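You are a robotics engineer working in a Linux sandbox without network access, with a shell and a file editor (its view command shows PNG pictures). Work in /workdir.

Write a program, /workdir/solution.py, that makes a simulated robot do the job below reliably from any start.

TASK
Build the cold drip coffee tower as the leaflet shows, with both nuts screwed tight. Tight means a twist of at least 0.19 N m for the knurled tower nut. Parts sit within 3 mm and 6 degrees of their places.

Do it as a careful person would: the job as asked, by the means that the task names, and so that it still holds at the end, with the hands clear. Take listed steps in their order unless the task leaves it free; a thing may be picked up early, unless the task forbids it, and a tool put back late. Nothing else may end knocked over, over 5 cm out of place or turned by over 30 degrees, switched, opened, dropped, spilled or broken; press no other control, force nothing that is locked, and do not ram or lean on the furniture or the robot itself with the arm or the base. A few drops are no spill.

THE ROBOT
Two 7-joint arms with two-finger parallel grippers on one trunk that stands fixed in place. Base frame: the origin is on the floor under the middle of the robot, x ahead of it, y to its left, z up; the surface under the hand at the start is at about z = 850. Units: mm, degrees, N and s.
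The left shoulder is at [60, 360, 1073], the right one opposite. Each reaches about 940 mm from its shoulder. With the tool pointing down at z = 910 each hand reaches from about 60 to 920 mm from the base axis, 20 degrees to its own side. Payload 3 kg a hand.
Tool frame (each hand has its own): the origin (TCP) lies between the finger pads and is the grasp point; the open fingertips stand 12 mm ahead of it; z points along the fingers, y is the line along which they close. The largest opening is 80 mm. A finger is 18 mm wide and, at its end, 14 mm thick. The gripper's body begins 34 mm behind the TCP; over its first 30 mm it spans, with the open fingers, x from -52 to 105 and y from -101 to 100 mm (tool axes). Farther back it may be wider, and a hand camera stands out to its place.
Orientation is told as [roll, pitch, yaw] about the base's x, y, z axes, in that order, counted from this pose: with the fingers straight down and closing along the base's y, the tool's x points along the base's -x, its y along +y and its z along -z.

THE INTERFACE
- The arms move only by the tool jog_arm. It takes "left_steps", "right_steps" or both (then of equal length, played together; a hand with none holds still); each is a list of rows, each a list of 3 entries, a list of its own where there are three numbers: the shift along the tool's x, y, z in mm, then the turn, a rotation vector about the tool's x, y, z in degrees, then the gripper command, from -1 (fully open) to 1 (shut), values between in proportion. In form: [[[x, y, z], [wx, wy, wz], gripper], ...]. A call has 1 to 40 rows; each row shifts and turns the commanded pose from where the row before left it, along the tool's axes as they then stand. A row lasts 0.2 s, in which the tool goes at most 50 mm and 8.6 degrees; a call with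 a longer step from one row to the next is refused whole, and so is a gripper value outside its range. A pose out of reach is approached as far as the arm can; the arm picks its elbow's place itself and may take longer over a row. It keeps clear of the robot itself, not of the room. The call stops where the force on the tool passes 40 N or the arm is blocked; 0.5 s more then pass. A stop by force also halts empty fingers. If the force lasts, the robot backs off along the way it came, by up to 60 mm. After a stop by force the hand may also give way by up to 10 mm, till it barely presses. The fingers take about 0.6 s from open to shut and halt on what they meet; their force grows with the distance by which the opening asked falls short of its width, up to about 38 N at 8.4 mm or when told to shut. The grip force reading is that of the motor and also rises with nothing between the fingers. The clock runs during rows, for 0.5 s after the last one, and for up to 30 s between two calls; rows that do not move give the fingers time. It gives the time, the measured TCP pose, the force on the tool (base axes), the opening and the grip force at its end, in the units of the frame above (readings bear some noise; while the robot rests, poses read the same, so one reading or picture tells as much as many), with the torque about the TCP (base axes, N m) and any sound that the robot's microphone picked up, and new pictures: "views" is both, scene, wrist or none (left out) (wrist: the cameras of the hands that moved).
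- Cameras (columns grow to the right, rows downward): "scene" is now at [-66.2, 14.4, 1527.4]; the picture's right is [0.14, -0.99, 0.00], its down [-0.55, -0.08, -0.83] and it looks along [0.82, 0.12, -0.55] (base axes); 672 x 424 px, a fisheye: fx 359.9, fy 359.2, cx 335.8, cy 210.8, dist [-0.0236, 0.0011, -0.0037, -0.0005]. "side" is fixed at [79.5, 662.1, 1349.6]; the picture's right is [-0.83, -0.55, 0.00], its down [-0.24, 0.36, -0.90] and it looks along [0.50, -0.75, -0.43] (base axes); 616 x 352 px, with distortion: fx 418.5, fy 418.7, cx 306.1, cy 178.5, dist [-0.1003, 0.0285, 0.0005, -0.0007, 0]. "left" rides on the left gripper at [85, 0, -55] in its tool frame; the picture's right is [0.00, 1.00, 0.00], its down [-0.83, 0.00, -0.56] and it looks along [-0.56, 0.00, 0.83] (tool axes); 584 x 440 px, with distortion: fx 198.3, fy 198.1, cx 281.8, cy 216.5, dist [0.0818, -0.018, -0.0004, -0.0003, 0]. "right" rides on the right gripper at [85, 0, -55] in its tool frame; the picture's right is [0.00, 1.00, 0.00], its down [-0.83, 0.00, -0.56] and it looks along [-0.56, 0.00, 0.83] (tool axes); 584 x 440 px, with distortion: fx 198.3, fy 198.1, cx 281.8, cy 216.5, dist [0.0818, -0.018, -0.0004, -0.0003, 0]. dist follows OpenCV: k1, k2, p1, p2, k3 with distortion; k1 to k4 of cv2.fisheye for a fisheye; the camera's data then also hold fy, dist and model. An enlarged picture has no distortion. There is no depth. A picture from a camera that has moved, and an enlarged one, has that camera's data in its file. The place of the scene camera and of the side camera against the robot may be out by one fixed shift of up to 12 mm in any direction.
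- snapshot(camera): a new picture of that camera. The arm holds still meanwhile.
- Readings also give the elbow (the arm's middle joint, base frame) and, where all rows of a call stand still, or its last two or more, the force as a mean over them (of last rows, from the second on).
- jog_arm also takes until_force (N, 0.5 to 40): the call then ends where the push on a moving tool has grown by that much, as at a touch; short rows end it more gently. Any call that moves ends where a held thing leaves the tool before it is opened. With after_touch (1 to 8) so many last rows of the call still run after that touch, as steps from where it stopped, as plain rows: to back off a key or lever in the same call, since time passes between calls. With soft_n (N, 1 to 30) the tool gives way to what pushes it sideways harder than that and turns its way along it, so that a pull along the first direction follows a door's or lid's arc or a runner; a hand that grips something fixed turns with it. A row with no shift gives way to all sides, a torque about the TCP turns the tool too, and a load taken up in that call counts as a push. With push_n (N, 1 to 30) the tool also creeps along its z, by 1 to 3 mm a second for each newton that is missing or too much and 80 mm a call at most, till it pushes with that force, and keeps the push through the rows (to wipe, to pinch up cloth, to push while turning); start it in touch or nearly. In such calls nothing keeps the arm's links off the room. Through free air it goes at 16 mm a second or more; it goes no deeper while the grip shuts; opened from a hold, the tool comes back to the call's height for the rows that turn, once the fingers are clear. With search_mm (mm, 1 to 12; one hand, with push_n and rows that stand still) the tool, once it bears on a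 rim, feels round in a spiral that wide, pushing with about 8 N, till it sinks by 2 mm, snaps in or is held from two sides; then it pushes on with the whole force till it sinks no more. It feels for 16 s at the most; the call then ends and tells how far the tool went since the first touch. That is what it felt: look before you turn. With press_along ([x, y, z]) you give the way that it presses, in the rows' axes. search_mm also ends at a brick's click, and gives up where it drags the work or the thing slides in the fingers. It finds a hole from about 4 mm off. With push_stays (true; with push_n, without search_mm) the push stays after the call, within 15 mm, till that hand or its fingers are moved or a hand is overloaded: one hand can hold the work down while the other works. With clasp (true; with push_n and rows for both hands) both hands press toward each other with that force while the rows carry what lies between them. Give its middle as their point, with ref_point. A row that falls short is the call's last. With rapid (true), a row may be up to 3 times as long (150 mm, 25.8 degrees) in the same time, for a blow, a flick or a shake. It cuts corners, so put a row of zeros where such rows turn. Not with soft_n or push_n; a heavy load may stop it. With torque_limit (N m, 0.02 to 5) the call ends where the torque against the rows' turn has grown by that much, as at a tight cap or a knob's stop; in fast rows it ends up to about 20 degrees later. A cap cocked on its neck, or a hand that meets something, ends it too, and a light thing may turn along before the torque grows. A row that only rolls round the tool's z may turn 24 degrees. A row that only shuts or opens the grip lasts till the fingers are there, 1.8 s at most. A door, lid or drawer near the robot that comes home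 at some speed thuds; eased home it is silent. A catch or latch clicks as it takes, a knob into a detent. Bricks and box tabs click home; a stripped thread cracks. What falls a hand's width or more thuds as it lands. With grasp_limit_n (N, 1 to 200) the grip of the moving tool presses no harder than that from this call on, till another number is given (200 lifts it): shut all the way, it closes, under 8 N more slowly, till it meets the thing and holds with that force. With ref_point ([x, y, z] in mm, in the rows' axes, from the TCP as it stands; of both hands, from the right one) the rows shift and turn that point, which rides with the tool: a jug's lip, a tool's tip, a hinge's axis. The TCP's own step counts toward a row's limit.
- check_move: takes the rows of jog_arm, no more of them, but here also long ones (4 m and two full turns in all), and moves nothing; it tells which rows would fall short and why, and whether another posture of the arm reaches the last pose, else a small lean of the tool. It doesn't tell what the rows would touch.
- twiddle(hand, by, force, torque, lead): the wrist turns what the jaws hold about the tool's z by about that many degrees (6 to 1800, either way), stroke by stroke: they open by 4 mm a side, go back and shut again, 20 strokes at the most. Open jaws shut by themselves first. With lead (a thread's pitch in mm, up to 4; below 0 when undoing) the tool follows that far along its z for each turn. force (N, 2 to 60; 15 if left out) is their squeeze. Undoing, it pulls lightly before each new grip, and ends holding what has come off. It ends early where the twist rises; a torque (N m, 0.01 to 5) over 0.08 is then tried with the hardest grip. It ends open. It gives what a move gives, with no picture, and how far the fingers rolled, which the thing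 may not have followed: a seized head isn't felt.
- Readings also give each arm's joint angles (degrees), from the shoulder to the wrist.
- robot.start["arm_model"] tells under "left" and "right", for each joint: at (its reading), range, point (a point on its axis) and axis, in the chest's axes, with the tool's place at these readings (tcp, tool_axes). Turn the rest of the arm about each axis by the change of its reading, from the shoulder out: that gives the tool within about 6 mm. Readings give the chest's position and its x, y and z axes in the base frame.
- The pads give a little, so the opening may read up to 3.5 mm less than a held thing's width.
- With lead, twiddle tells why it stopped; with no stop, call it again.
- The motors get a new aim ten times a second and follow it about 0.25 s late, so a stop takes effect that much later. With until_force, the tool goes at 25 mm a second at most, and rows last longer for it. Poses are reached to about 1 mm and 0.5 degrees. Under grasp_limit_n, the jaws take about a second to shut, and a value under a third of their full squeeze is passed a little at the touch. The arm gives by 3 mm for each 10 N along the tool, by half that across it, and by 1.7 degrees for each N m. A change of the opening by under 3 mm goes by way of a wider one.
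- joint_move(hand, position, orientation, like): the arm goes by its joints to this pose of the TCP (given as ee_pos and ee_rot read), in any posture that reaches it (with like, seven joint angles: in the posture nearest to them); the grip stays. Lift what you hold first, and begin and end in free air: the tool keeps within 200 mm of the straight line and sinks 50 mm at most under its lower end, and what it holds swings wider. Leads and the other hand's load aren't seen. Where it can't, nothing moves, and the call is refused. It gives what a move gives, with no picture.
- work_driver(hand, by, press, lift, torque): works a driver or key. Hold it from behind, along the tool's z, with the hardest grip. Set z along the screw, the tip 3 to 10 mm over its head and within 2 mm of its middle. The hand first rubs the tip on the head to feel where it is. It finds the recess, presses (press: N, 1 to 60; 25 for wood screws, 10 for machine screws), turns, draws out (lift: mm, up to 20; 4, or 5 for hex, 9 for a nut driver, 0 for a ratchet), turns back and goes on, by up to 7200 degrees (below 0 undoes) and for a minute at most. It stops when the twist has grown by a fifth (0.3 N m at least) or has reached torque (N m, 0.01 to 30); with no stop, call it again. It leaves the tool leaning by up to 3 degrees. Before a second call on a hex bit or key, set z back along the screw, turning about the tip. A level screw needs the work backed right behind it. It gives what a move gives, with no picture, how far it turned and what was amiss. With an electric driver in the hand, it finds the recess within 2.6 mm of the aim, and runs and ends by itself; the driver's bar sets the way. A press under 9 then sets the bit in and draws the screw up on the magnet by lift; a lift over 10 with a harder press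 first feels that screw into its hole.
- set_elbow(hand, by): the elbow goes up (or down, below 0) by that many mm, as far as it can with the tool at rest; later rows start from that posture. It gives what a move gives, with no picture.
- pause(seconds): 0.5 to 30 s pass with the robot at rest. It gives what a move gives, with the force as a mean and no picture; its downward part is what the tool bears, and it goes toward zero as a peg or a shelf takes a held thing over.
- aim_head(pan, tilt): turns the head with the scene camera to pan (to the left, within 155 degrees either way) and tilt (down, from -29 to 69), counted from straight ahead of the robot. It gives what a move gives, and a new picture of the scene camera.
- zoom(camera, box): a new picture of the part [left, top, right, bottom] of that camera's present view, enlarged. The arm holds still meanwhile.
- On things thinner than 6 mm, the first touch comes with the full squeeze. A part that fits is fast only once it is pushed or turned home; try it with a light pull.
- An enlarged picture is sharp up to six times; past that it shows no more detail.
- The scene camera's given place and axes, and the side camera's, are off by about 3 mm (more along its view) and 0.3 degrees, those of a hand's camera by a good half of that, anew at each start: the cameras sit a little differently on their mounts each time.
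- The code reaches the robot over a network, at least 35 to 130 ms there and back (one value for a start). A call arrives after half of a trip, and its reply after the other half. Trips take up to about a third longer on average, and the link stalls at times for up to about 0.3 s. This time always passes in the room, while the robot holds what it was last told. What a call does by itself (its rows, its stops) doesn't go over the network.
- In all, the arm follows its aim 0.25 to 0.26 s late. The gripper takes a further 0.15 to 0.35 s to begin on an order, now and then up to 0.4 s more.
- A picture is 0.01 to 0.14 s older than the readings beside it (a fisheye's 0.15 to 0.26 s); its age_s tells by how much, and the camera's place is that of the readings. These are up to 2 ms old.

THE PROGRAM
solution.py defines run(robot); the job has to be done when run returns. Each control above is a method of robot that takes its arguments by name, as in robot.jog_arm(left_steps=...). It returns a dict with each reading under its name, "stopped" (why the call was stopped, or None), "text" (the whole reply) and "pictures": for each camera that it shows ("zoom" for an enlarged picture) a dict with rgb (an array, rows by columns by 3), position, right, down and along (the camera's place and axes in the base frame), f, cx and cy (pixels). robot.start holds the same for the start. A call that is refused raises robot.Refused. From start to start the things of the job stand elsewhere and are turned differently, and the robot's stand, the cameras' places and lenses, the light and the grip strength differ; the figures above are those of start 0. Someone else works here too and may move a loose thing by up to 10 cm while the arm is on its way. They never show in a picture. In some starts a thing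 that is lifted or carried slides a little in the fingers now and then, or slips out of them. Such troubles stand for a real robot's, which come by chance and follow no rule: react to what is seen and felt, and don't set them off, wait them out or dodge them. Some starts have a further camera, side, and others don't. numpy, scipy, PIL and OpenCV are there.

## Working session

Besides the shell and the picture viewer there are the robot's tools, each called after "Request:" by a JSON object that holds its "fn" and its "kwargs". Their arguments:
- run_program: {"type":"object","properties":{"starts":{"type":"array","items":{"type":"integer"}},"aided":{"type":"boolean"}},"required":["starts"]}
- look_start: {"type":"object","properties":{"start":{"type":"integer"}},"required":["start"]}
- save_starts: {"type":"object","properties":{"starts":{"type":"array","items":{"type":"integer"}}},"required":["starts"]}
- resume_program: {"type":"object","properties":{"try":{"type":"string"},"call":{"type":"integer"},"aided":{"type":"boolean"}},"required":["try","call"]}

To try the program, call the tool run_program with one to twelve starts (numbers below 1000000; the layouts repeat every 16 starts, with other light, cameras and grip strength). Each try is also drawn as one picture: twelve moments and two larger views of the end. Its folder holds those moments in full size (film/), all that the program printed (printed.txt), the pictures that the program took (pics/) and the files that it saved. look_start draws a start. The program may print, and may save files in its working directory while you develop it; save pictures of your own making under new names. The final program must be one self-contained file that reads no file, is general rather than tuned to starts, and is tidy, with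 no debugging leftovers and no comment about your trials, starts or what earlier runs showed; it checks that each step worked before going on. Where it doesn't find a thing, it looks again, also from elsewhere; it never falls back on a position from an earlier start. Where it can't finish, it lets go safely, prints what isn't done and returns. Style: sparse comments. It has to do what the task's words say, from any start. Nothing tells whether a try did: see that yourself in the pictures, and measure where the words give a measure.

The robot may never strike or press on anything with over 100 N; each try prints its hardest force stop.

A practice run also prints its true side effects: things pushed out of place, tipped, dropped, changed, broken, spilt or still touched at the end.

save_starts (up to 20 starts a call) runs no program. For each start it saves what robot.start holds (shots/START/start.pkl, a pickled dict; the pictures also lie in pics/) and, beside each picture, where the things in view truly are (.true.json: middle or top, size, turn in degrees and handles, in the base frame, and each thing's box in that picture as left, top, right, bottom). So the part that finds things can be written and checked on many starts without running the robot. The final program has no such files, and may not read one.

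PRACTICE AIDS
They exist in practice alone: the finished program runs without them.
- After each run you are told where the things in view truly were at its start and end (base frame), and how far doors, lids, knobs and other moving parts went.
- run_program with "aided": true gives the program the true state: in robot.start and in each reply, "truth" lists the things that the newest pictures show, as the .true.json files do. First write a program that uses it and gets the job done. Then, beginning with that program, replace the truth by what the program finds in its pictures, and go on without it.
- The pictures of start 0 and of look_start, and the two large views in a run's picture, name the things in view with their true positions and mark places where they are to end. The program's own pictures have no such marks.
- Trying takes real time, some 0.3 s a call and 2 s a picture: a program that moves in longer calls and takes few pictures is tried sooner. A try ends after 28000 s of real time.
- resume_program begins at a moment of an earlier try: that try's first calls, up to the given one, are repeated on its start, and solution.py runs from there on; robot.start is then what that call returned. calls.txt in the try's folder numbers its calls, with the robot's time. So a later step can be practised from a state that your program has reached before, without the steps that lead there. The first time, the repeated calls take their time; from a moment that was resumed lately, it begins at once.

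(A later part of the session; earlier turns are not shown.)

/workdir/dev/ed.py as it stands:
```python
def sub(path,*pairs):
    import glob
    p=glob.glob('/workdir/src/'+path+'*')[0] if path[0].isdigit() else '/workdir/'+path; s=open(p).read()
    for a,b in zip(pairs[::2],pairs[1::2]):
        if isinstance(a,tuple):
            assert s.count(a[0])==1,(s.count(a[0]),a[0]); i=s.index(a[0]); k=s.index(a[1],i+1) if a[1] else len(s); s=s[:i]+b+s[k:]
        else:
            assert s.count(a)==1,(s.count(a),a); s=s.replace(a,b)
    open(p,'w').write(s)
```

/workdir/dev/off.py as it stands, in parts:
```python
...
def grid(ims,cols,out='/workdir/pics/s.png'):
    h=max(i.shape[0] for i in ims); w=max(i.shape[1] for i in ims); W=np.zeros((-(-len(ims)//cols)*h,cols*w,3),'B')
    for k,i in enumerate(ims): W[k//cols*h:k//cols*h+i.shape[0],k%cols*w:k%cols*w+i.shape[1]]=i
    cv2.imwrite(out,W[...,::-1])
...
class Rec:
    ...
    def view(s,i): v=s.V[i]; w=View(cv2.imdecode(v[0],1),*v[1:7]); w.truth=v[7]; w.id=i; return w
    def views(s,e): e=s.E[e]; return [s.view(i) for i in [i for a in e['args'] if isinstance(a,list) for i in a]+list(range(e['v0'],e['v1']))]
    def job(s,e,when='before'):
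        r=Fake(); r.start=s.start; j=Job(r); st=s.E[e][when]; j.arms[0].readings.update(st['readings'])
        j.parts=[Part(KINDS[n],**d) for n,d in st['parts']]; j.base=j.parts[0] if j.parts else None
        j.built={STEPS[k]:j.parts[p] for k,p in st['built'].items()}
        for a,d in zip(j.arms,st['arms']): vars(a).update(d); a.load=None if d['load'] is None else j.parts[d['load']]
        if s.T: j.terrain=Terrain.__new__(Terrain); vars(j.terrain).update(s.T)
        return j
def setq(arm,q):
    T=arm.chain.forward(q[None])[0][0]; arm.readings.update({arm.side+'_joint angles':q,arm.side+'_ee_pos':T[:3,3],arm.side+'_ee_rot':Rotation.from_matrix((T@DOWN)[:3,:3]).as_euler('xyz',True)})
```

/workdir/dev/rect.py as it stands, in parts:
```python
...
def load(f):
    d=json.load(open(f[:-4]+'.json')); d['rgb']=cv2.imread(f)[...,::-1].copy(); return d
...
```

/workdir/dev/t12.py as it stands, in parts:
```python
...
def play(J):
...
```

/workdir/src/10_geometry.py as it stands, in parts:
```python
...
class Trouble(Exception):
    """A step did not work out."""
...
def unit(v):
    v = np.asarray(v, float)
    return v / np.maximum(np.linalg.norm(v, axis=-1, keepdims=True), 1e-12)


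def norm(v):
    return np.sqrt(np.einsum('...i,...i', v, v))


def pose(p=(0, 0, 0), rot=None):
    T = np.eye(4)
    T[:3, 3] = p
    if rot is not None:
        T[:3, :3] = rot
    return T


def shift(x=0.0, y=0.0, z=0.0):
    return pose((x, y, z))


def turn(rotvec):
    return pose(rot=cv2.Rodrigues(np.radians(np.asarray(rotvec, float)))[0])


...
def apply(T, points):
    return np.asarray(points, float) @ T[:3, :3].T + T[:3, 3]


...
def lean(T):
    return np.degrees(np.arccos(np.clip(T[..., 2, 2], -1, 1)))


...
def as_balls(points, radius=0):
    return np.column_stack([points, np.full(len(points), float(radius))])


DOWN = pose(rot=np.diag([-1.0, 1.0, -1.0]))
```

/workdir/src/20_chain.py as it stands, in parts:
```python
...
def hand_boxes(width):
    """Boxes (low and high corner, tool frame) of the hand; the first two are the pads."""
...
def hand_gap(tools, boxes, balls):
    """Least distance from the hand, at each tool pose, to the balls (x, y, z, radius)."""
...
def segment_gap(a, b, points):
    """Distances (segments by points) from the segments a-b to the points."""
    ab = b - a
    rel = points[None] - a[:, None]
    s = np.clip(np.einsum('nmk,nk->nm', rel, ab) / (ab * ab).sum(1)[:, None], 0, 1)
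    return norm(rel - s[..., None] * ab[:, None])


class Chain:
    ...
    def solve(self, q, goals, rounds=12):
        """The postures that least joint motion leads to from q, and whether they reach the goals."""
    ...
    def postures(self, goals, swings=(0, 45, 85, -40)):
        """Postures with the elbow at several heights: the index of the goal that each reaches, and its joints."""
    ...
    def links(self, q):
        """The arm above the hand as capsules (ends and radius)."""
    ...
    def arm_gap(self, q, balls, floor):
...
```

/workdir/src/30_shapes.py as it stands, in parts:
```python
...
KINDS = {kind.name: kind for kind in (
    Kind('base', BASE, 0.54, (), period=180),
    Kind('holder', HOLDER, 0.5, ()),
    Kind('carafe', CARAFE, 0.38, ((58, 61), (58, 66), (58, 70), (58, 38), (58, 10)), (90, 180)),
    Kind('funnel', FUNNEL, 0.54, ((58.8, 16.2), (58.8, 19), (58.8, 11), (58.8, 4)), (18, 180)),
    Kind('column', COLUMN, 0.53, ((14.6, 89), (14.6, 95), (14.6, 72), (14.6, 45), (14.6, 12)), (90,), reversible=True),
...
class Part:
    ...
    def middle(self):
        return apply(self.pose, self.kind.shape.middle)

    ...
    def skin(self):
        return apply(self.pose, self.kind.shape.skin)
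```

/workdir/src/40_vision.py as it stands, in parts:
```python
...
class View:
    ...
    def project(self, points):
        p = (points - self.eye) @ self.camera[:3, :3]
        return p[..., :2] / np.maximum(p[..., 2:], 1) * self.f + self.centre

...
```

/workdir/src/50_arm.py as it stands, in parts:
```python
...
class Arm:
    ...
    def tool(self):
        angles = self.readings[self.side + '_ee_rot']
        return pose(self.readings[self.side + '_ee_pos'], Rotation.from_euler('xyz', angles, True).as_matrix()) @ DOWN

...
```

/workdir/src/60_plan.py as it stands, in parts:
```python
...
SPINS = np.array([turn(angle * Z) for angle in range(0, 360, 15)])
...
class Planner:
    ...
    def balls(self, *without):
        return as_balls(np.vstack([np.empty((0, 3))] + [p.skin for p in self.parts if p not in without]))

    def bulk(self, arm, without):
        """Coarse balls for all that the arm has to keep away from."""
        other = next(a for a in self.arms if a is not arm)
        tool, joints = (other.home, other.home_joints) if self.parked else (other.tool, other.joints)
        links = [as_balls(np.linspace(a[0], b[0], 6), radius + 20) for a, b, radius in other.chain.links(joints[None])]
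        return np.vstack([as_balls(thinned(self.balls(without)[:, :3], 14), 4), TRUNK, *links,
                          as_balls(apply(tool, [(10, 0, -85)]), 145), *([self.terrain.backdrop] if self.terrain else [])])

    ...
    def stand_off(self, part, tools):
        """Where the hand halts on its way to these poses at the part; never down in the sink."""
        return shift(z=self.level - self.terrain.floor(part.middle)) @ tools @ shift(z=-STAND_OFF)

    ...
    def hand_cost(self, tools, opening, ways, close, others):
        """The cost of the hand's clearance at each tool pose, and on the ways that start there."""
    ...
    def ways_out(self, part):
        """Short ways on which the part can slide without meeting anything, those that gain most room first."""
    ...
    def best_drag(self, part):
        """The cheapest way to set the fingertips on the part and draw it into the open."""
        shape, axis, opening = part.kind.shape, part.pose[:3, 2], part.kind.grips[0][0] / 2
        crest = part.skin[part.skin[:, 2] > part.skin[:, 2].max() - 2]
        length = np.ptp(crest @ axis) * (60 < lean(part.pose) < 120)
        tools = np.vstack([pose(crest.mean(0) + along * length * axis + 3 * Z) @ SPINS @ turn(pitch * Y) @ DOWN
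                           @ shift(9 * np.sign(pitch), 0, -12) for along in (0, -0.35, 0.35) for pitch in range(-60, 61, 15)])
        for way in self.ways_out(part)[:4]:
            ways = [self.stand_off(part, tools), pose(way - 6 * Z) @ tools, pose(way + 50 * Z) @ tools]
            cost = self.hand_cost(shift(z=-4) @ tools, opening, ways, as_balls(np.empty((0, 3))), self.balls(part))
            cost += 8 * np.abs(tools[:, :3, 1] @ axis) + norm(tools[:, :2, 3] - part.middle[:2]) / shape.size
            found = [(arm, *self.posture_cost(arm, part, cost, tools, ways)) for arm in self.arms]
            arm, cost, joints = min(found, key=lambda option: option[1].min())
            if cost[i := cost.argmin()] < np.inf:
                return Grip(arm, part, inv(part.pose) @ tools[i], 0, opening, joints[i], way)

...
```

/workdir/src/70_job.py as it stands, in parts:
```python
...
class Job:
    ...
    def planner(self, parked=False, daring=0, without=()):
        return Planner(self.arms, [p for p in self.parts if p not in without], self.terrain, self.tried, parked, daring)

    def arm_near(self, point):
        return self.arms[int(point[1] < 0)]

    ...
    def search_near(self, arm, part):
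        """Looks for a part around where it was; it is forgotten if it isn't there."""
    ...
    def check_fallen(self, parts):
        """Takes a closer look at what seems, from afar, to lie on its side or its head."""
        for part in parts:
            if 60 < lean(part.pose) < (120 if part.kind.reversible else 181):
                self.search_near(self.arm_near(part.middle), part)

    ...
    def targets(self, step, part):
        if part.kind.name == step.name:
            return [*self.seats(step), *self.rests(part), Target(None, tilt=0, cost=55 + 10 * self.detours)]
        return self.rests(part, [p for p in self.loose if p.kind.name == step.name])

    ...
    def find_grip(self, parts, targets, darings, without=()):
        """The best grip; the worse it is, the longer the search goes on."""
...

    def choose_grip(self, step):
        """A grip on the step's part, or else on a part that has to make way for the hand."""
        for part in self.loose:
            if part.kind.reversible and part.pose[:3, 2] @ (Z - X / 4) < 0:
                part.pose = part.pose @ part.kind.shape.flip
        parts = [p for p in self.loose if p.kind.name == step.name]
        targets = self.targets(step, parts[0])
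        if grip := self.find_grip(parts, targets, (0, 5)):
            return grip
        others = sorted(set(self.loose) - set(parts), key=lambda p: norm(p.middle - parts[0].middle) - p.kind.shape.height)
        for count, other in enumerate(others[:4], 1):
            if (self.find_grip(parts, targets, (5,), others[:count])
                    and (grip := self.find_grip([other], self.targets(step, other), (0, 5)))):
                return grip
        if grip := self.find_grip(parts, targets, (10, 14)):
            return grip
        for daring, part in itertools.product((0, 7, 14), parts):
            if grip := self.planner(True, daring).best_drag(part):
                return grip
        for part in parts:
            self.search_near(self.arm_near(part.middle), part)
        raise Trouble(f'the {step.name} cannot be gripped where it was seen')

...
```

```bash
cd /workdir && cat dev/t13.py; cat dev/t12.py; cat dev/mv
```

```text
# planner on real layouts with the step's part moved: t13.py half
exec(open('/workdir/dev/t12.py').read())
RUNS={0:'027_start64',1:'028_start97',2:'027_start66',3:'028_start99',4:'028_start100',5:'027_start53',6:'028_start102',7:'028_start103',8:'028_start104',9:'028_start105',10:'028_start106',11:'028_start107',12:'027_start60',13:'028_start109',14:'027_start62',15:'027_start63'}
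class Lite(Rec):
    def __init__(s,run): d=f'/workdir/runs/{run}'; s.E,s.T=pickle.load(open(d+'/episodes.pkl','rb')); s.start=pickle.load(open(d+'/start.pkl','rb'))
@cache
def rec(l): return Lite(RUNS[l])
def state(l,k):
    R=rec(l); J=R.job(next(i for i,e in enumerate(R.E) if e['name']=='choose_grip')); B=J.base.pose
    for st in STEPS[:k]:
        p=min((p for p in J.loose if p.kind.name==st.name),key=lambda p:p.middle[0]); p.pose=J.seats(st)[0].pose; p.seat=inv(B)@p.pose; J.built[st]=p
    for a in J.arms: setq(a,a.home_joints)
    return J
def moved(l,k,n):
    rg=np.random.default_rng([l,k,n]); J=state(l,k); p=max((p for p in J.loose if p.kind.name==STEPS[k].name),key=lambda p:p.middle[0]); L=J.terrain.level
    if p.middle[2]<L: return J,None
    others=cKDTree(np.vstack([o.skin for o in J.parts if o is not p])[:,:2]); bd=J.terrain.backdrop; was=p.pose
    for _ in range(30):
        a=rg.uniform(0,360); d=rg.uniform(45,100)*apply(turn(a*Z),X); at=np.r_[(was[:3,3]+d)[:2],L]; at[2]+=np.clip(J.terrain.heights[tuple(J.terrain.cells(at[None])[0])],0,8)
        p.pose=resting(p.kind.shape,pose(rot=was[:3,:3]),at)
        if p.kind.name in('grounds glass','tank','filter','carafe') and rg.random()<.4: p.pose=resting(p.kind.shape,turn(a*Z)@turn(p.kind.leans[0]*Y),at)
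        if others.query(p.skin[:,:2])[0].min()>12 and J.terrain.even(p.skin) and cKDTree(bd[:,:3]).query(p.skin)[0].min()>27 and J.terrain.from_sink(p.skin).min()>0: return J,p
    return J,None
if sys.argv[0].endswith('t13.py'):
  tot=0
  for l in range(int(sys.argv[1]),16,2):
    for k,st in enumerate(STEPS):
        if st.name in('column','dark shelf','pale shelf'): continue
        for n in range(int(sys.argv[2])):
            try: J,p=moved(l,k,n)
            except ValueError: continue
            if p is None: continue
            tot+=1
            if p.middle[0]<700 and norm((p.middle-J.base.middle)[:2])>150: continue
            t0=time.time(); C[0]=np.inf
            try: g=J.choose_grip(st); r=f'c{C[0]:.0f}'+('' if g.part.kind is p.kind else 'OTHER')
            except Trouble: r='FAIL'
            if C[0]>40 or r=='FAIL': print(r,(l,k,n),st.name,p.middle[:2].round(),round(lean(p.pose)),'base',J.base.pose[:2,3].round(),f'{time.time()-t0:.0f}s',flush=True)
  print('total',tot)
# planner on random layouts: t12.py first last
exec(open('/workdir/dev/off.py').read())
cv2.setNumThreads(1)
N=[0]
def swing(a,T,q): setq(a,q); N[0]+=1
Arm.swing=swing; Job.search_near=lambda *a:None
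def jog(a,T): setq(a,a.chain.solve(a.joints[None],T[None],30)[0][0])
C=[0]; _bg=Planner.best_grip
def bg(*a): r=_bg(*a); C[0]=min(C[0],r[0]); return r
Planner.best_grip=bg
def layout(seed):
    rg=np.random.default_rng(seed); s=LAY[seed%13]
    r=Fake(); r.start=pickle.load(open(f'/workdir/shots/{s}/start.pkl','rb')); J=Job(r)
    P,B,G=pickle.load(open(f'/workdir/data/w{s}.pkl','rb')); J.terrain=Terrain.__new__(Terrain); vars(J.terrain).update(G); L=J.terrain.level
    fixed=[Part(KINDS[n],T) for n,T in P if n in('column','dark shelf','pale shelf')]; ref=next(p for p in fixed if p.kind.name=='dark shelf').middle
    def gap(p,others): return cKDTree(np.vstack([o.skin for o in others])[:,:2]).query(p.skin[:,:2])[0].min()
    while True:
        J.base=Part(KINDS['base'],shift(ref[0]+rg.uniform(-140,75),ref[1]-rg.uniform(180,280),L)@turn(rg.uniform(0,360)*Z),np.eye(4))
        if gap(J.base,fixed)>45 and 470<J.base.pose[0,3]<720: break
    J.parts=[J.base]+fixed; bd=J.terrain.backdrop; bd=bd[bd[:,2]<L+40]
    for n in ('carafe','funnel','grounds glass','filter','spreader','tank','lid','valve','nut','nut','bung'):
        while True:
            T=shift(ref[0]+rg.uniform(-200,225),rg.uniform(ref[1]-630,ref[1]+(200 if n in('nut','bung') else -90)),L)
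            if n=='valve': T=shift(ref[0]+rg.uniform(-200,20),ref[1]-rg.uniform(300,580),L)
            T[2,3]+=min(J.terrain.heights[tuple(J.terrain.cells(T[None,:3,3])[0])],8); new=[]
            if n=='valve':
                tilt=rg.choice([0,0,0,53,53,131]); T=T@turn(rg.uniform(0,360)*Z)
                if tilt: T=resting(VALVE,turn(rg.uniform(0,360)*Z)@turn(tilt*Y)@turn(rg.uniform(150,390)*Z),T[:3,3])
                else: new=[Part(KINDS['holder'],T)]; T=shift(z=.5)@T
            p=Part(KINDS[n],T)
            if gap(p,J.parts)>25 and norm(bd[:,:2]-T[:2,3]).min()>17+25+p.kind.shape.radius and T[0,3]>300 and T[1,3]>-440 and (J.terrain.even(p.skin) if seed>=100 else not J.terrain.other[tuple(J.terrain.cells(p.skin).T)].any()): break
        J.parts+=[p]+new
    for a in J.arms: setq(a,a.home_joints)
    return J
def play(J):
    o=[]; B=J.base.pose
    for st in STEPS:
      J.detours=0; J.tried=[]
      for k in range(8):
        try:
            a=next((a for a in J.arms if a.load),None)
            if not a:
                C[0]=np.inf; ven=None; g=J.choose_grip(st); a=g.arm; p=g.part; J.take_over(a); pl=J.planner(); N[0]=0
                if g.way is not None: p.pose=pose(g.way)@p.pose; o.append(f'DRAG{a.side[0]}{180-lean(p.pose@g.grasp):.0f}{g.way[:2].round()}'); continue
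                T=p.pose@g.grasp; ven=a,T; pl.travel(a,T@shift(z=-80),g.joints); jog(a,T); jog(a,shift(z=pl.lift(p))@T)
                a.load,a.hold=p,inv(g.grasp); a.readings[a.side+'_width']=g.width
            pl=J.planner(daring=5); f=pl.best_release(a,g.width,J.targets(st,p)); ven=None
            if not f: raise Trouble('no release')
            tg,tool,q=f
            if tg.pose is None:
                b=J.arms[a is J.arms[0]]; J.detours+=1; tool,q,g=J.planner(True).meeting(a,b,J.targets(st,p)); J.planner().travel(a,tool,q); p.pose=tool@a.hold
                J.planner().travel(b,p.pose@g.grasp@shift(z=-80),g.joints); jog(b,p.pose@g.grasp); b.load,b.hold,a.load=p,inv(g.grasp),None; b.readings[b.side+'_width']=g.width
                jog(a,tool@shift(z=-80)); J.park(a); o.append(f'{a.side[0]}{180-lean(T):.0f}c{C[0]:.0f}HAND'); continue
            ven=a,tool
            pl.travel(a,shift(z=pl.entry(tg))@tool,q); p.pose=tool@a.hold; a.load=None
            if C[0]>22 or tg.tilt is not None: o.append(f"{p.kind.name[:3]}:{a.side[0]}{180-lean(T):.0f}/{180-lean(tool):.0f}c{C[0]:.0f}"+(f'REST{tg.tilt}' if tg.tilt is not None else ''))
            if tg.tilt is None and st.name=='nut':
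                p.pose=tg.pose; ven=None; g=J.planner(True).turning_grip(p)
                if lean(g.grasp)<179: o.append(f'(turn{180-lean(g.grasp):.0f})')
            if tg.tilt is None: p.seat=inv(B)@p.pose; break
            J.detours+=1
        except Trouble as e:
            o.append(f'{st.name[:3]}:({str(e)[-18:]})')
            if ven: J.tried.append(ven)
            else: k=9; break
      else: k=9
      if k==9:
            p=next(p for p in J.loose if p.kind.name==st.name); o.append(f'FAIL{p.middle[:2].round()}'); p.pose=J.seats(st)[0].pose; p.seat=inv(B)@p.pose
            for a in J.arms: a.load=None; setq(a,a.home_joints)
    return o
if len(sys.argv)>1 and sys.argv[0].endswith('t12.py'):
  for seed in eval(sys.argv[1]):
    t0=time.time(); J=layout(seed); o=play(J); print(seed,f'{time.time()-t0:.0f}s',J.base.pose[:2,3].round(),*o,flush=True)
#!/bin/bash
# moves only, compact
W=${W:-150} /workdir/dev/lg "$@" | grep -v -E " [<>] (recover|fit_in|pick|carry|insert|choose_grip E)|^ [0-9]+ [0-9.]+ fit " | sed -E 's/ T \[[^]]*\]//; s/^ ([0-9]+) [0-9.]+ /\1 /; s/\. (joint|jog_a|pause) /\1 /; s/\{.uf.: ([0-9]+)\}/uf\1/'
```

```bash
cd /workdir && cat > dev/moves.py <<'EOF'
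exec(open('/workdir/dev/off.py').read())
import os
for d in sorted(glob.glob('/workdir/runs/0[123]*')):
    if not os.path.exists(d+'/episodes.pkl') or d.split('/')[-1][:3] in('029','030','031') or int(d.split('/')[-1][:3])<19: continue
    try: E,T=pickle.load(open(d+'/episodes.pkl','rb'))
    except Exception as x: continue
    last=None
    for i,e in enumerate(E):
        if e['name']=='pick' and 'after' in e:
            A=[(n,apply(p['pose'],KINDS[n].shape.middle),lean(p['pose'])) for n,p in e['before']['parts'] if p['seat'] is None]; B=[(n,apply(p['pose'],KINDS[n].shape.middle),lean(p['pose'])) for n,p in e['after']['parts'] if p['seat'] is None]
            gone=[a for a in A if not any(b[0]==a[0] and norm(a[1]-b[1])<12 for b in B)]; new=[b for b in B if not any(b[0]==a[0] and norm(a[1]-b[1])<12 for a in A)]
            for g in gone:
                print(d.split('/')[-1],f'E{i}',g[0],g[1].round(),round(g[2]),*[f'-> {n[1].round()} {n[2]:.0f} d{(n[1]-g[1]).round()} {norm((n[1]-g[1])[:2]):.0f}' for n in new])
EOF
python3 dev/moves.py
```

```text
019_start1 E206 bung [568. 359. 856.] 0 -> [596. 429. 855.] 0 d[28. 70. -0.] 75
019_start5 E22 funnel [635. -62. 859.] 0 -> [ 686. -134.  859.] 0 d[ 50. -71.  -0.] 87
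020_start5 E8 carafe [ 705. -363.  886.] 0 -> [ 775. -379.  886.] 0 d[ 70. -16.   0.] 71
020_start7 E259 tank [ 704. -288.  904.] 0 -> [ 644. -245.  904.] 0 d[-60.  43.  -0.] 74
020_start8 E227 valve [ 594. -152.  876.] 66
023_start15 E98 filter [ 505. -207.  882.] 0 -> [ 563. -217.  883.] 0 d[ 58. -11.   1.] 59
027_start56 E204 valve [ 588. -149.  876.] 66
028_start102 E22 funnel [ 704. -182.  867.] 0 -> [ 665. -208.  866.] 0 d[-39. -26.  -1.] 47
028_start104 E74 dark shelf [ 594. -151.  898.] 30 -> [ 602. -147.  863.] 1 d[  8.   4. -35.] 9
028_start105 E8 carafe [808. -16. 887.] 0 -> [823.  61. 886.] 0 d[15. 77. -1.] 78
028_start106 E87 grounds glass [ 909. -123.  886.] 0 -> [831. -31. 875.] 90 d[-78.  92. -11.] 121
028_start107 E230 funnel [ 573. -125.  866.] 0 -> [ 662. -132.  865.] 0 d[90. -7. -1.] 90
028_start97 E215 bung [563. 358. 856.] 0 -> [617. 438. 855.] 0 d[55. 79. -1.] 96
032_start210 E87 grounds glass [ 751. -197.  894.] 0 -> [ 749. -212.  894.] 0 d[ -2. -15.  -0.] 15
032_start210 E92 grounds glass [ 749. -212.  894.] 0 -> [ 741. -263.  894.] 0 d[ -8. -51.   0.] 51
032_start212 E106 spreader [699. -21. 858.] 0 -> [674.  71. 859.] 0 d[-25.  92.   0.] 95
032_start218 E74 dark shelf [ 540. -134.  898.] 30 -> [ 546. -139.  862.] 2 d[  6.  -6. -36.] 8
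032_start219 E100 filter [841. -75. 875.] 0 -> [924. -20. 875.] 0 d[83. 56. -0.] 100
032_start220 E185 nut [788. 175. 859.] 0 -> [749.  89. 859.] 0 d[-39. -86.   0.] 95
```

```bash
cd /workdir && sed -i "s/r=f'c{C\[0\]:.0f}'+('' if g.part.kind is p.kind else 'OTHER')/r=f'c{C[0]:.0f}'+('' if g.part.kind is p.kind else 'OTHER')+('' if g.way is None else 'DRAG')/; s/and rg.random()<.4/and rg.random()<.2/; s/if C\[0\]>40 or r=='FAIL'/if C[0]>90 or r=='FAIL'/" dev/t13.py && (timeout 570 python3 dev/t13.py 0 6 > /tmp/a0 2>&1 & timeout 570 python3 dev/t13.py 1 6 > /tmp/a1 2>&1; wait); cat /tmp/a0 /tmp/a1
```

```text
cinfDRAG (2, 6, 0) filter [607. -91.] 109 base [712. -44.] 6s
cinfDRAG (8, 5, 3) grounds glass [ 888. -218.] 90 base [618.  31.] 11s
total 511
cinfDRAG (1, 6, 0) filter [ 816. -161.] 109 base [627.  26.] 6s
FAIL (11, 6, 2) filter [ 879. -154.] 109 base [653.  26.] 9s
total 528
```

```bash
cd /workdir && cat > /tmp/w.py <<'EOF'
exec(open('/workdir/dev/off.py').read())
R=Rec('032_start219')
j=R.job(104); t=j.terrain
g=t.ground; m=(abs(g[...,0]-900)<70)&(abs(g[...,1])<60)
xs=g[:,0,0]; ys=g[0,:,1]
print(ys[abs(ys)<60][::2].round())
for i in np.flatnonzero(abs(xs-900)<70)[::3]: print(round(xs[i]),t.other[i,abs(ys)<60][::2].astype(int))
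grid([cv2.resize(v.rgb,(560,420)) for v in R.views(106)][:3],3)
EOF
python3 /tmp/w.py
```

```text
[-59. -53. -47. -41. -35. -29. -23. -17. -11.  -5.   1.   7.  13.  19.  25.  31.  37.  43.  49.  55.]
831 [0 0 0 0 0 0 0 0 0 0 0 0 0 0 0 0 0 0 0 0]
840 [0 0 0 0 0 0 0 0 0 0 0 0 0 0 0 0 0 0 0 0]
849 [0 0 0 0 0 0 0 0 0 0 0 0 0 0 0 0 0 0 0 0]
858 [  0   0   0   0   0   0   0   0   0   0   0   0   0   0  30  60 100 100 100 100]
867 [  0   0   0   0   0   0   0   0   0   0   0   0   0  10  60 100 100 150 150 150]
876 [  0   0   0   0   0   0   0   0   0   0   0   0   0  30  60 100 150 150 150 150]
885 [  0   0   0   0   0   0   0   0   0   0   0   0   0  30 100 150 150 150 150 150]
894 [  0   0   0   0   0   0   0   0   0   0   0   0   0  60 150 150 150 150 150 150]
903 [  0   0   0   0   0   0   0   0   0   0   0   0   0 100 150 150 150 150 150 150]
912 [  0   0   0   0   0   0   0   0   0   0   0   0   0 100 150 150 150 150 150 150]
921 [  0   0   0   0   0   0   0   0   0   0   0   0   0 100 150 150 150 150 150 150]
930 [  0   0   0   0   0   0   0   0   0   0   0   0   0 100 150 150 150 150 150 150]
939 [  0   0   0   0   0   0   0   0   0   0   0   0   0 100 150 150 150 150 150 150]
948 [  0   0   0   0   0   0   0   0   0   0   0   0   0 100 150 150 150 150 150 150]
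957 [  0   0   0   0   0   0   0   0   0   0   0   0   0 100 150 150 150 150 150 150]
966 [  0   0   0   0   0   0   0   0   0   0   0   0   0  60  60  60  60  60 150 150]
```

View /workdir/pics/s.png

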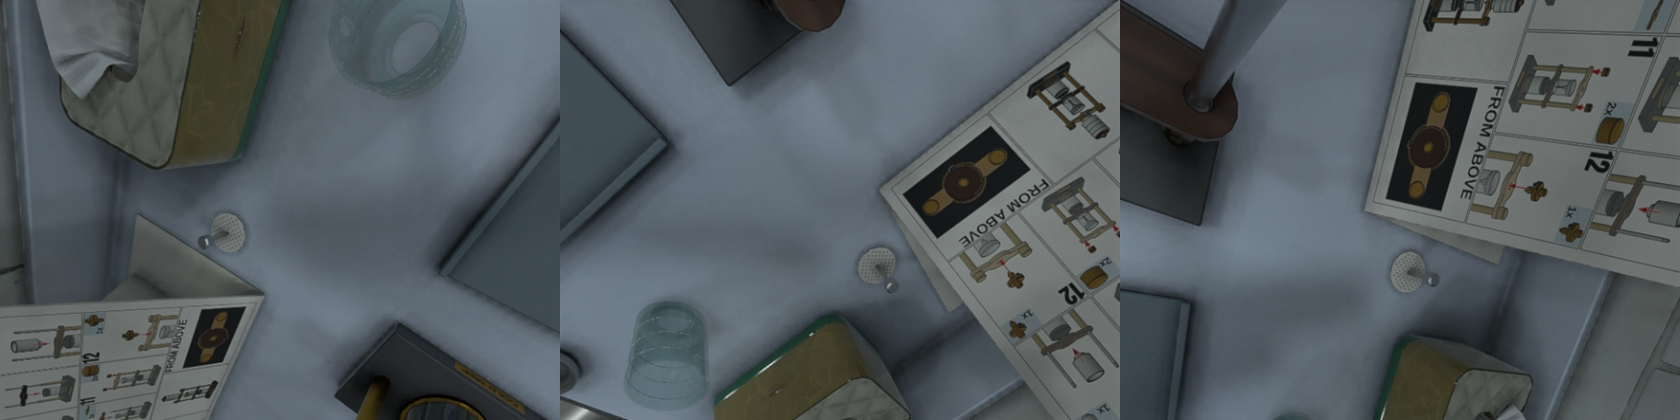

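```bash
cd /workdir && python3 - <<'EOF'
exec(open('/workdir/dev/ed.py').read())
sub('60', """        length = np.ptp(crest @ axis) * (60 < lean(part.pose) < 120)
        tools = np.vstack([pose(crest.mean(0) + along * length * axis + 3 * Z) @ SPINS @ turn(pitch * Y) @ DOWN
                           @ shift(9 * np.sign(pitch), 0, -12) for along in (0, -0.35, 0.35) for pitch in range(-60, 61, 15)])
""", """        spots = [crest.mean(0)]
        if 60 < lean(part.pose) < 120:
            spots += [spots[0] + along * np.ptp(crest @ axis) * axis for along in (-0.35, 0.35)]
        elif lean(part.pose) < 10:  # its rim may be in reach where its middle is not
            rim = shape.skin[norm(shape.skin[:, :2]) > shape.radius - 5, 2].max()
            spots += [apply(part.pose, rim * Z) + (shape.radius - 4) * unit((arm.chain.points[0] - part.middle) * (1, 1, 0))
                      for arm in self.arms]
        tools = np.vstack([pose(spot + 3 * Z) @ SPINS @ turn(pitch * Y) @ DOWN @ shift(9 * np.sign(pitch), 0, -12)
                           for spot in spots for pitch in range(-60, 61, 12)])
        tools = tools[hand_gap(shift(z=2) @ tools, hand_boxes(opening), as_balls(part.skin)) > 1]
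""")
EOF
cat > dev/drags.py <<'EOF'
exec(open('/workdir/dev/off.py').read())
for run,e,name in (('032_start219',104,'filter'),('030_start9',184,'filter'),('029_start0',284,'nut'),('030_start10',143,'grounds glass'),('028_start106',141,'grounds glass'),('029_start6',135,'spreader')):
    R=Rec(run); j=R.job(e); t0=time.time()
    for daring,p in itertools.product((0,7,14),[p for p in j.loose if p.kind.name==name]):
        g=j.planner(True,daring).best_drag(p)
        if g: break
    print(run,daring,g and (g.arm.side,(p.pose@g.grasp)[:3,3].round(),p.middle.round(),round(180-lean(p.pose@g.grasp)),g.way.round()),f'{time.time()-t0:.0f}s')
EOF
python3 dev/drags.py
```

```text
032_start219 14 None 1s
030_start9 0 ('right', array([528., -39., 908.]), array([539., -59., 864.]), 60, array([-32.,  32.,   0.])) 1s
029_start0 0 ('left', array([550., 176., 900.]), array([550., 177., 871.]), 12, array([ 42., -17.,   0.])) 1s
030_start10 0 ('right', array([879., -58., 916.]), array([877., -42., 875.]), 60, array([-42.,  17.,   0.])) 1s
028_start106 0 ('right', array([841., -47., 917.]), array([831., -32., 875.]), 48, array([-32.,  32.,   0.])) 1s
029_start6 0 ('right', array([ 566., -274.,  886.]), array([ 563., -260.,  859.]), 12, array([ 32., -32.,   0.])) 1s
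```

```bash
cd /workdir && cat > /tmp/w.py <<'EOF'
exec(open('/workdir/dev/off.py').read())
R=Rec('032_start219'); j=R.job(104); part=next(p for p in j.loose if p.kind.name=='filter'); pl=j.planner(True,14)
print(pl.ways_out(part))
a=j.arms[1]; shape=part.kind.shape; rim = shape.skin[norm(shape.skin[:, :2]) > shape.radius - 5, 2].max()
spot=apply(part.pose, rim * Z) + (shape.radius - 4) * unit((a.chain.points[0] - part.middle) * (1, 1, 0)); print(spot)
for pitch in (-60,-54,-48,-42,-36,36,42,48):
    tools=pose(spot + 3 * Z) @ SPINS @ turn(pitch * Y) @ DOWN @ shift(9 * np.sign(pitch), 0, -12)
    c=pl.hand_cost(shift(z=-4)@tools,6,[],as_balls(np.empty((0, 3))), pl.balls(part))
    c2=pl.hand_cost(tools,6,[],as_balls(np.empty((0, 3))), pl.balls(part))
    idx=sorted(set(a.chain.postures(tools)[0].tolist()))
    print(pitch,np.flatnonzero(np.isfinite(c)),np.flatnonzero(np.isfinite(c2)),idx,hand_gap(tools[idx],hand_boxes(6),j.terrain.backdrop),hand_gap(tools[idx],hand_boxes(6),as_balls(part.skin)),hand_gap(tools[idx],hand_boxes(6),j.terrain.clutter))
EOF
python3 /tmp/w.py
```

```text
[[-31.82 -31.82   0.  ]
 [-41.57 -17.22   0.  ]
 [-17.22 -41.57   0.  ]]
[908.29 -25.85 854.05]
-60 [] [] [0, 1, 2, 3] [ -4.65   0.91  -9.42 -17.  ] [3.02 3.   3.03 3.  ] [0. 0. 0. 0.]
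-54 [] [] [0, 1, 2, 3] [ -4.65   0.04 -12.15 -17.  ] [3.02 3.   3.03 3.  ] [0. 0. 0. 0.]
-48 [] [] [0, 1, 2, 3] [ -8.85  -0.57 -12.18 -17.  ] [2.98 3.   3.03 3.  ] [0. 0. 0. 0.]
-42 [] [] [] [] [] []
-36 [] [] [] [] [] []
36 [] [] [] [] [] []
42 [13] [13] [] [] [] []
48 [13] [13] [12, 13, 14] [ -8.85  -0.57 -12.18] [2.98 3.   3.03] [0. 0. 0.]
```

```bash
cd /workdir && cat >> /tmp/w.py <<'EOF'
print('---')
for sp in (190,193,195,197,200):
  tools=(pose(spot + 3 * Z) @ turn(sp*Z) @ turn(48 * Y) @ DOWN @ shift(9 , 0, -12))[None]
  for way in pl.ways_out(part)[:2]:
    ways = [pl.stand_off(part, tools), pose(way - 6 * Z) @ tools, pose(way + 50 * Z) @ tools]
    idx,q=a.chain.postures(tools)
    print(sp,[hand_gap(T,hand_boxes(6),j.terrain.backdrop).round(1) for T in [tools]+ways],[hand_gap(T,hand_boxes(6),pl.balls(part)).round(1) for T in [tools]+ways],[a.chain.arm_gap(a.chain.solve(q,np.tile(T,(len(q),1,1)))[0],pl.bulk(a,part),870).round() for T in [tools]+ways])
b=j.terrain.backdrop; print(b[(b[:,1]<0)&(b[:,1]>-300)&(b[:,2]<865)][:,:2])
t=j.terrain; g=t.ground; xs=g[:,0,0]; ys=g[0,:,1]; m=(ys<0)&(ys>-240)
print(ys[m][::4].round())
for i in np.flatnonzero(abs(xs-900)<70)[::3]: print(round(xs[i]),t.other[i,m][::4].astype(int))
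EOF
python3 /tmp/w.py | sed -n '/---/,$p'
```

```text
---
190 [array([-2.]), array([39.8]), array([24.2]), array([25.6])] [array([29.5]), array([0.]), array([6.6]), array([8.2])] [array([-28.,  -8., -55.]), array([ -1.,  53., -54.]), array([-11.,  -9., -54.]), array([  3.,  45., -53.])]
190 [array([-2.]), array([39.8]), array([23.1]), array([32.4])] [array([29.5]), array([0.]), array([0.]), array([0.])] [array([-28.,  -8., -55.]), array([ -1.,  53., -54.]), array([-12.,  -7., -58.]), array([ -5.,  46., -58.])]
193 [array([-1.1]), array([41.6]), array([24.6]), array([26.])] [array([27.6]), array([0.]), array([2.9]), array([7.])] [array([-30.,  -7., -54.]), array([ -3.,  50., -56.]), array([ -7., -11., -59.]), array([ -0.,  43., -56.])]
193 [array([-1.1]), array([41.6]), array([22.7]), array([32.6])] [array([27.6]), array([0.]), array([0.]), array([1.3])] [array([-30.,  -7., -54.]), array([ -3.,  50., -56.]), array([ -9., -10., -58.]), array([ -8.,  44., -59.])]
195 [array([-0.6]), array([42.9]), array([25.]), array([26.3])] [array([24.7]), array([0.]), array([0.2]), array([6.9])] [array([-31.,  -7., -52.]), array([ -4.,  48., -56.]), array([ -4., -13., -52.]), array([ -3.,  43., -58.])]
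195 [array([-0.6]), array([42.9]), array([22.5]), array([32.8])] [array([24.7]), array([0.]), array([1.7]), array([5.2])] [array([-31.,  -7., -52.]), array([ -4.,  48., -56.]), array([ -7., -11., -54.]), array([-11.,  43., -54.])]
197 [array([0.]), array([44.1]), array([25.4]), array([26.7])] [array([22.6]), array([0.]), array([0.]), array([7.4])] [array([-31.,  -6.,  -7., -52.]), array([ -6.,  47.,  49., -52.]), array([ -3., -13., -12., -58.]), array([ -6.,  42.,  43., -52.])]
197 [array([0.]), array([44.1]), array([22.4]), array([33.])] [array([22.6]), array([0.]), array([2.4]), array([5.7])] [array([-31.,  -6.,  -7., -52.]), array([ -6.,  47.,  49., -52.]), array([-11., -13., -11., -53.]), array([-14.,  43.,  44., -54.])]
200 [array([-1.7]), array([45.8]), array([26.2]), array([27.5])] [array([20.4]), array([0.]), array([0.]), array([8.5])] [array([-32.,  -3.,  -5., -53.]), array([ -9.,  46.,  47., -58.]), array([ -7., -13., -13., -54.]), array([ -8.,  43.,  42., -47.])]
200 [array([-1.7]), array([45.8]), array([22.2]), array([33.4])] [array([20.4]), array([0.]), array([6.4]), array([5.6])] [array([-32.,  -3.,  -5., -53.]), array([ -9.,  46.,  47., -58.]), array([-16., -14., -13., -57.]), array([-18.,  43.,  43., -51.])]
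[[ 978. -296.]
 [ 945. -272.]
 [ 942. -248.]
 [ 942. -224.]
 [ 942. -200.]
 [ 942. -176.]
 [ 942. -152.]
 [ 945. -128.]
 [ 945. -104.]
 [ 951.  -80.]
 [ 978.  -56.]
 [ 978.  -32.]
 [ 978.   -8.]]
[-239. -227. -215. -203. -191. -179. -167. -155. -143. -131. -119. -107.  -95.  -83.  -71.  -59.  -47.  -35.  -23.  -11.]
831 [0 0 0 0 0 0 0 0 0 0 0 0 0 0 0 0 0 0 0 0]
840 [0 0 0 0 0 0 0 0 0 0 0 0 0 0 0 0 0 0 0 0]
849 [0 0 0 0 0 0 0 0 0 0 0 0 0 0 0 0 0 0 0 0]
858 [0 0 0 0 0 0 0 0 0 0 0 0 0 0 0 0 0 0 0 0]
867 [0 0 0 0 0 0 0 0 0 0 0 0 0 0 0 0 0 0 0 0]
876 [0 0 0 0 0 0 0 0 0 0 0 0 0 0 0 0 0 0 0 0]
885 [0 0 0 0 0 0 0 0 0 0 0 0 0 0 0 0 0 0 0 0]
894 [0 0 0 0 0 0 0 0 0 0 0 0 0 0 0 0 0 0 0 0]
903 [0 0 0 0 0 0 0 0 0 0 0 0 0 0 0 0 0 0 0 0]
912 [0 0 0 0 0 0 0 0 0 0 0 0 0 0 0 0 0 0 0 0]
921 [0 0 0 0 0 0 0 0 0 0 0 0 0 0 0 0 0 0 0 0]
930 [150 150 150 150 150 150 150 150 150 150 150 150   0   0   0   0   0   0   0   0]
939 [150 150 150 150 150 150 150 150 150 150 150 150 150   0   0   0   0   0   0   0]
948 [150 150 150 150 150 150 150 150 150 150 150 150 150   0   0   0   0   0   0   0]
957 [150 150 150 150 150 150 150 150 150 150 150 150 150   0   0   0   0   0   0   0]
966 [150 150 150 150 150 150 150 150 150 150 150 150 150   0   0   0   0   0   0   0]
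```

```bash
cd /workdir && python3 - <<'EOF'
exec(open('/workdir/dev/ed.py').read())
sub('70', ("    def choose_grip(self, step):", "        for part in parts:\n            self.search_near(self.arm_near(part.middle), part)\n        raise Trouble(f'the {step.name} cannot be gripped"), '''    def find_drag(self, parts, darings, without=()):
        drags = (self.planner(True, daring, without).best_drag(part) for daring in darings for part in parts)
        return next(filter(None, drags), None)

    def choose_grip(self, step):
        """A grip on the step's part, or on a part that has to make way for the hand; at worst the part is dragged."""
        for part in self.loose:
            if part.kind.reversible and part.pose[:3, 2] @ (Z - X / 4) < 0:
                part.pose = part.pose @ part.kind.shape.flip
        parts = [p for p in self.loose if p.kind.name == step.name]
        others = sorted(set(self.loose) - set(parts), key=lambda p: norm(p.middle - parts[0].middle) - p.kind.shape.height)
        take, drag = partial(self.find_grip, parts, self.targets(step, parts[0])), partial(self.find_drag, parts)
        for means, darings in ((take, (0, 5)), (take, (10, 14)), (drag, (0, 7, 16))):
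            if grip := means(darings):
                return grip
            for count, other in enumerate(others[:4], 1):
                if means(darings[-1:], others[:count]) and (grip := self.find_grip([other], self.targets(step, other), (0, 5))):
                    return grip
''')
sub('60', """        tools = np.vstack([pose(spot + 3 * Z) @ SPINS @ turn(pitch * Y) @ DOWN @ shift(9 * np.sign(pitch), 0, -12)
                           for spot in spots for pitch in range(-60, 61, 12)])
""", """        tools = np.vstack([pose(spot + 3 * Z) @ SPINS @ turn(spin * Z) @ turn(pitch * Y) @ DOWN @ shift(9 * np.sign(pitch), 0, -12)
                           for spot in spots for spin in (0, 7.5) for pitch in range(-60, 61, 12)])
""")
EOF
cat dev/ed.py; head -20 src/10_geometry.py; sed -n '/def choose_grip/,/def pick/p' src/70_job.py | tail -12
```

```text
def sub(path,*pairs):
    import glob
    p=glob.glob('/workdir/src/'+path+'*')[0] if path[0].isdigit() else '/workdir/'+path; s=open(p).read()
    for a,b in zip(pairs[::2],pairs[1::2]):
        if isinstance(a,tuple):
            assert s.count(a[0])==1,(s.count(a[0]),a[0]); i=s.index(a[0]); k=s.index(a[1],i+1) if a[1] else len(s); s=s[:i]+b+s[k:]
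        else:
            assert s.count(a)==1,(s.count(a),a); s=s.replace(a,b)
    open(p,'w').write(s)
"""Builds the cold drip coffee tower. Units: mm, degrees, N. Poses are 4x4 matrices in the base frame."""
import itertools
from collections import Counter
from contextlib import suppress
from dataclasses import dataclass
from functools import cache, cached_property

import cv2
import numpy as np
from scipy.sparse.csgraph import dijkstra
from scipy.spatial import cKDTree
from scipy.spatial.transform import Rotation

X, Y, Z = np.eye(3)
COUNTER = 850
WORK_AREA = (270, -620), (1020, 620)


class Trouble(Exception):
    """A step did not work out."""
        take, drag = partial(self.find_grip, parts, self.targets(step, parts[0])), partial(self.find_drag, parts)
        for means, darings in ((take, (0, 5)), (take, (10, 14)), (drag, (0, 7, 16))):
            if grip := means(darings):
                return grip
            for count, other in enumerate(others[:4], 1):
                if means(darings[-1:], others[:count]) and (grip := self.find_grip([other], self.targets(step, other), (0, 5))):
                    return grip
        for part in parts:
            self.search_near(self.arm_near(part.middle), part)
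        raise Trouble(f'the {step.name} cannot be gripped where it was seen')

    def pick(self, grip):
```

```bash
cd /workdir && sed -i 's/^from functools import cache, cached_property/from functools import cache, cached_property, partial/' src/10_geometry.py && cat > dev/t15.py <<'EOF'
# play the rest from a recorded state: t15.py RUN E [nsteps]
exec(open('/workdir/dev/t12.py').read())
R=Rec(sys.argv[1]); J=R.job(int(sys.argv[2])); k=len(J.built); t0=time.time()
for a in J.arms: setq(a,a.home_joints)
STEPS=STEPS[k:k+int((sys.argv+[1])[3])]; print(play(J),time.time()-t0)
EOF
python3 dev/t15.py 032_start219 104; python3 dev/drags.py
```

```text
['fil:( where it was seen)', 'FAIL[924. -20.]'] 18.742372512817383
032_start219 14 None 3s
030_start9 0 ('right', array([530., -43., 908.]), array([539., -59., 864.]), 48, array([-32.,  32.,   0.])) 2s
029_start0 0 ('left', array([550., 176., 900.]), array([550., 177., 871.]), 12, array([ 42., -17.,   0.])) 3s
030_start10 0 ('right', array([878., -57., 916.]), array([877., -42., 875.]), 60, array([-42.,  17.,   0.])) 1s
028_start106 0 ('right', array([841., -47., 917.]), array([831., -32., 875.]), 48, array([-32.,  32.,   0.])) 2s
029_start6 0 ('right', array([ 566., -273.,  886.]), array([ 563., -260.,  859.]), 12, array([ 32., -32.,   0.])) 2s
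```

```bash
cd /workdir && cat > /tmp/w.py <<'EOF'
exec(open('/workdir/dev/off.py').read())
R=Rec('032_start219'); j=R.job(104); part=next(p for p in j.loose if p.kind.name=='filter'); tank=next(p for p in j.loose if p.kind.name=='tank'); pl=j.planner(True,16,[tank])
a=j.arms[1]; shape=part.kind.shape; rim = shape.skin[norm(shape.skin[:, :2]) > shape.radius - 5, 2].max()
spot=apply(part.pose, rim * Z) + (shape.radius - 4) * unit((a.chain.points[0] - part.middle) * (1, 1, 0)); print(spot, pl.ways_out(part))
for sp in (187.5,195):
  tools=(pose(spot + 3 * Z) @ turn(sp*Z) @ turn(48 * Y) @ DOWN @ shift(9 , 0, -12))[None]
  idx,q=a.chain.postures(tools,(0,15,30,45,60,85,110))
  B=pl.bulk(a,part)
  for qq in q:
    o=[]
    for p0,p1,r in a.chain.links(qq[None])[1:]:
        d=segment_gap(p0,p1,B[:,:3])[0]-B[:,3]-r; o.append(f'{d.min():.0f}@{B[d.argmin(),:3].round()} fl{min(p0[0,2],p1[0,2])-r-870:.0f}')
    print(qq.round(),*o[1:])
EOF
python3 /tmp/w.py
```

```text
[908.29 -25.85 854.05] [[-31.82 -31.82   0.  ]
 [-41.57 -17.22   0.  ]
 [-17.22 -41.57   0.  ]]
[  27.   75.  -13.   45.  -13.   15. -147.] 111@[ 462. -174.  905.] fl138 -16@[661.  -2. 928.] fl3 -27@[661.  -2. 916.] fl-6
[  22.   75.   -3.   44.  -31.   17. -139.] 117@[ 462. -174.  905.] fl142 0@[661.  -2. 928.] fl2 -11@[661.  -2. 916.] fl-7
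[  17.   76.    8.   42.  -46.   19. -134.] 120@[ 462. -174.  905.] fl141 9@[675. -26. 873.] fl2 -2@[675. -26. 873.] fl-7
[  13.   78.   18.   40.  -59.   22. -131.] 121@[ 462. -174.  905.] fl138 13@[675. -26. 873.] fl3 2@[675. -26. 873.] fl-7
[  24.   75.   -7.   47.   -6.   11. -164.] 110@[ 462. -174.  905.] fl136 -19@[661.  -2. 928.] fl11 -31@[661.  -2. 928.] fl3
[  19.   75.    2.   46.  -25.   13. -154.] 115@[ 462. -174.  905.] fl138 -1@[661.  -2. 928.] fl6 -12@[661.  -2. 928.] fl-3
[  15.   76.   12.   44.  -40.   15. -148.] 118@[ 462. -174.  905.] fl136 11@[675. -26. 873.] fl3 -0@[675. -26. 873.] fl-6
[  11.   78.   21.   42.  -52.   18. -144.] 120@[ 462. -174.  905.] fl132 15@[675. -26. 873.] fl2 4@[675. -26. 873.] fl-7
[   8.   80.   29.   41.  -63.   20. -142.] 119@[ 458. -181.  905.] fl127 19@[675. -26. 873.] fl2 8@[675. -26. 873.] fl-7
```

```bash
cd /workdir && cat dev/nuts; bash dev/nuts 032; W=140 dev/lg 032_start210 | grep -E "fit_in|refit_tower" | awk '/fit_in/{s=$0} /refit_tower/{ if (match($0,/yaw [-0-9.]+/)) {y=substr($0,RSTART+4,RLENGTH-4); if (p!="" && (y-p>0.8||p-y>0.8)) print s, "::", $0; p=y}}'
```

```text
for r in $(for a in "$@"; do ls -d /workdir/runs/$a*; done); do echo -n "$(basename $r): "; grep -E "> screw|TEXT|torque_limit" $r/log.txt | sed -E "s/.*> screw.*/|/; s/.*TEXT.*rose to the torque.*'fingers rolled', ([-0-9]+).*/\1:OK/; s/.*TEXT.*too hard.{0,40}about ([0-9.]+).*'fingers rolled', ([-0-9]+).*/\2:slip\1/; s/.*TEXT \[\('stopped', (None|.{0,60}).*'fingers rolled', ([-0-9]+).*/\2:\1/; s/.*torque_limit': ([0-9.]{1,4}).*stopped in row ([0-9]+).*/s\1@\2/; s/.*torque_limit': ([0-9.]{1,4}).*/s\1-/; s/:None//; s/s0\./s/" | tr '\n' ' '; echo; done
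032_start208: | 990 497 814:OK | 1040 547 581:OK 
032_start209: | 980 617 712:OK | 980 394 830:OK 
032_start210: | 980 640 664:OK | s22- s22- s22- s25- s22- s22- s22- s23- s22- s22- s22- s22- s22- s25- s23- s22- s23- s24- s22- s23- s22- s22@16 s29@3 
032_start212: | 1050 570 550:slip0.25 s28@6 | 1110 510 584:slip0.23 s28- s28@5 
032_start213: | 1020 600 598:OK | 1040 577 747:OK 
032_start218: | 1020 600 664:OK | 1080 540 734:OK 
032_start219: 
032_start220: | 1100 520 769:slip0.27 s28- s32- s28- s28- s28- s26- s22@5 | 1090 530 642:slip0.24 s28- s29- s28- s28- s25@3 
032_start222: | 1020 600 664:OK | 980 640 815:OK 
032_start223: | 980 640 650:OK | 1000 620 541:OK 
 441 595.2 > fit_in E152 ('step' 9 'column') ::  476 633.8 < refit_tower True d[0.05 -0.18 0.15] r[0. -0.01 2.53] [712.6 -44.1 849.5] lean 0.1 yaw 170.7
 476 633.8 > fit_in E166 ('step' 10 'pale shelf') ::  492 654.2 < refit_tower True d[0.02 -0.8 0.06] r[-0. -0. -1.57] [712.7 -44.5 849.6] lean 0.1 yaw 168.4
```

```bash
cd /workdir && ls shots; python3 - <<'EOF'
import json,glob
f=sorted(glob.glob('/workdir/shots/3/**/*.true.json',recursive=True)); print(f)
d=json.load(open(f[0])); print(type(d), d.keys() if isinstance(d,dict) else len(d))
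L=d if isinstance(d,list) else [v for v in d.values() if isinstance(v,list)][0]
for t in L[:20]:
    if 'shelf' in t['name'] or 'valve' in t['name']: print(t)
EOF
```

```text
0
1
10
11
12
13
14
15
18
2
21
22
24
3
34
4
40
5
50
6
7
8
9
['/workdir/shots/3/pics/000_left.true.json', '/workdir/shots/3/pics/000_right.true.json', '/workdir/shots/3/pics/000_scene.true.json', '/workdir/shots/3/pics/000_side.true.json']
<class 'dict'> dict_keys(['time_s', 'things'])
{'name': 'dark shelf', 'centre': [665.0, 165.0, 873.0], 'size': [152.0, 60.0, 10.0], 'yaw': -90.0, 'tilt': 0, 'foot_top_z': [868.0, 878.0], 'box': [211, 186, 289, 214]}
{'name': 'pale shelf', 'centre': [575.0, 165.0, 873.0], 'size': [152.0, 60.0, 10.0], 'yaw': -90.0, 'tilt': 0, 'foot_top_z': [868.0, 878.0], 'box': [199, 135, 290, 172]}
{'name': 'drip valve', 'centre': [465.0, -278.0, 875.0], 'size': [40.0, 55.0, 48.0], 'yaw': -123.0, 'tilt': 29, 'foot_top_z': [837.0, 912.0]}
```

```bash
cd /workdir && cat > dev/leaf.py <<'EOF'
exec(open('/workdir/dev/off.py').read())
RUNS={0:'032_start208',1:'028_start97',2:'027_start66',3:'028_start99',4:'028_start100',5:'032_start213',6:'028_start102',7:'028_start103',8:'028_start104',9:'028_start105',10:'028_start106',11:'032_start219',12:'027_start60',13:'028_start109',14:'027_start62',15:'032_start223'}
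ims=[]
for l,run in RUNS.items():
    R=Rec(run); j=R.job(next(i for i,e in enumerate(R.E) if e['name']=='choose_grip')); b=j.terrain.backdrop; b=b[(b[:,2]<865)&(b[:,3]==17)&(b[:,1]>-150)]
    x0=np.percentile([b[b[:,1]==y,0].min() for y in np.unique(b[:,1])],25)-20; y0=next(p for p in j.parts if p.kind.name=='dark shelf').middle[1]
    s,y=np.mgrid[330:-10:200j,y0+290:y0-290:340j]; P=np.dstack([x0+s*np.sin(np.radians(25)),y,850+s*np.cos(np.radians(25))])
    best=np.zeros((200,340,3),'B'); groups={}
    for i in range(18):
        v=R.view(i); uv=v.project(P.reshape(-1,3)).reshape(200,340,2).astype('f'); im=cv2.remap(v.rgb,uv[...,0],uv[...,1],cv2.INTER_AREA)
        k=tuple(v.tool[:3,3].round(-1)); groups[k]=np.maximum(groups.get(k,0),im)
    im=max(groups.values(),key=lambda im:(im.sum(2)>0).sum()); ims.append(np.clip(im*(170/im[40:160,80:260].mean()),0,255).astype('B'))
grid(ims,4)
EOF
python3 dev/leaf.py
```

```text
(no output)
```

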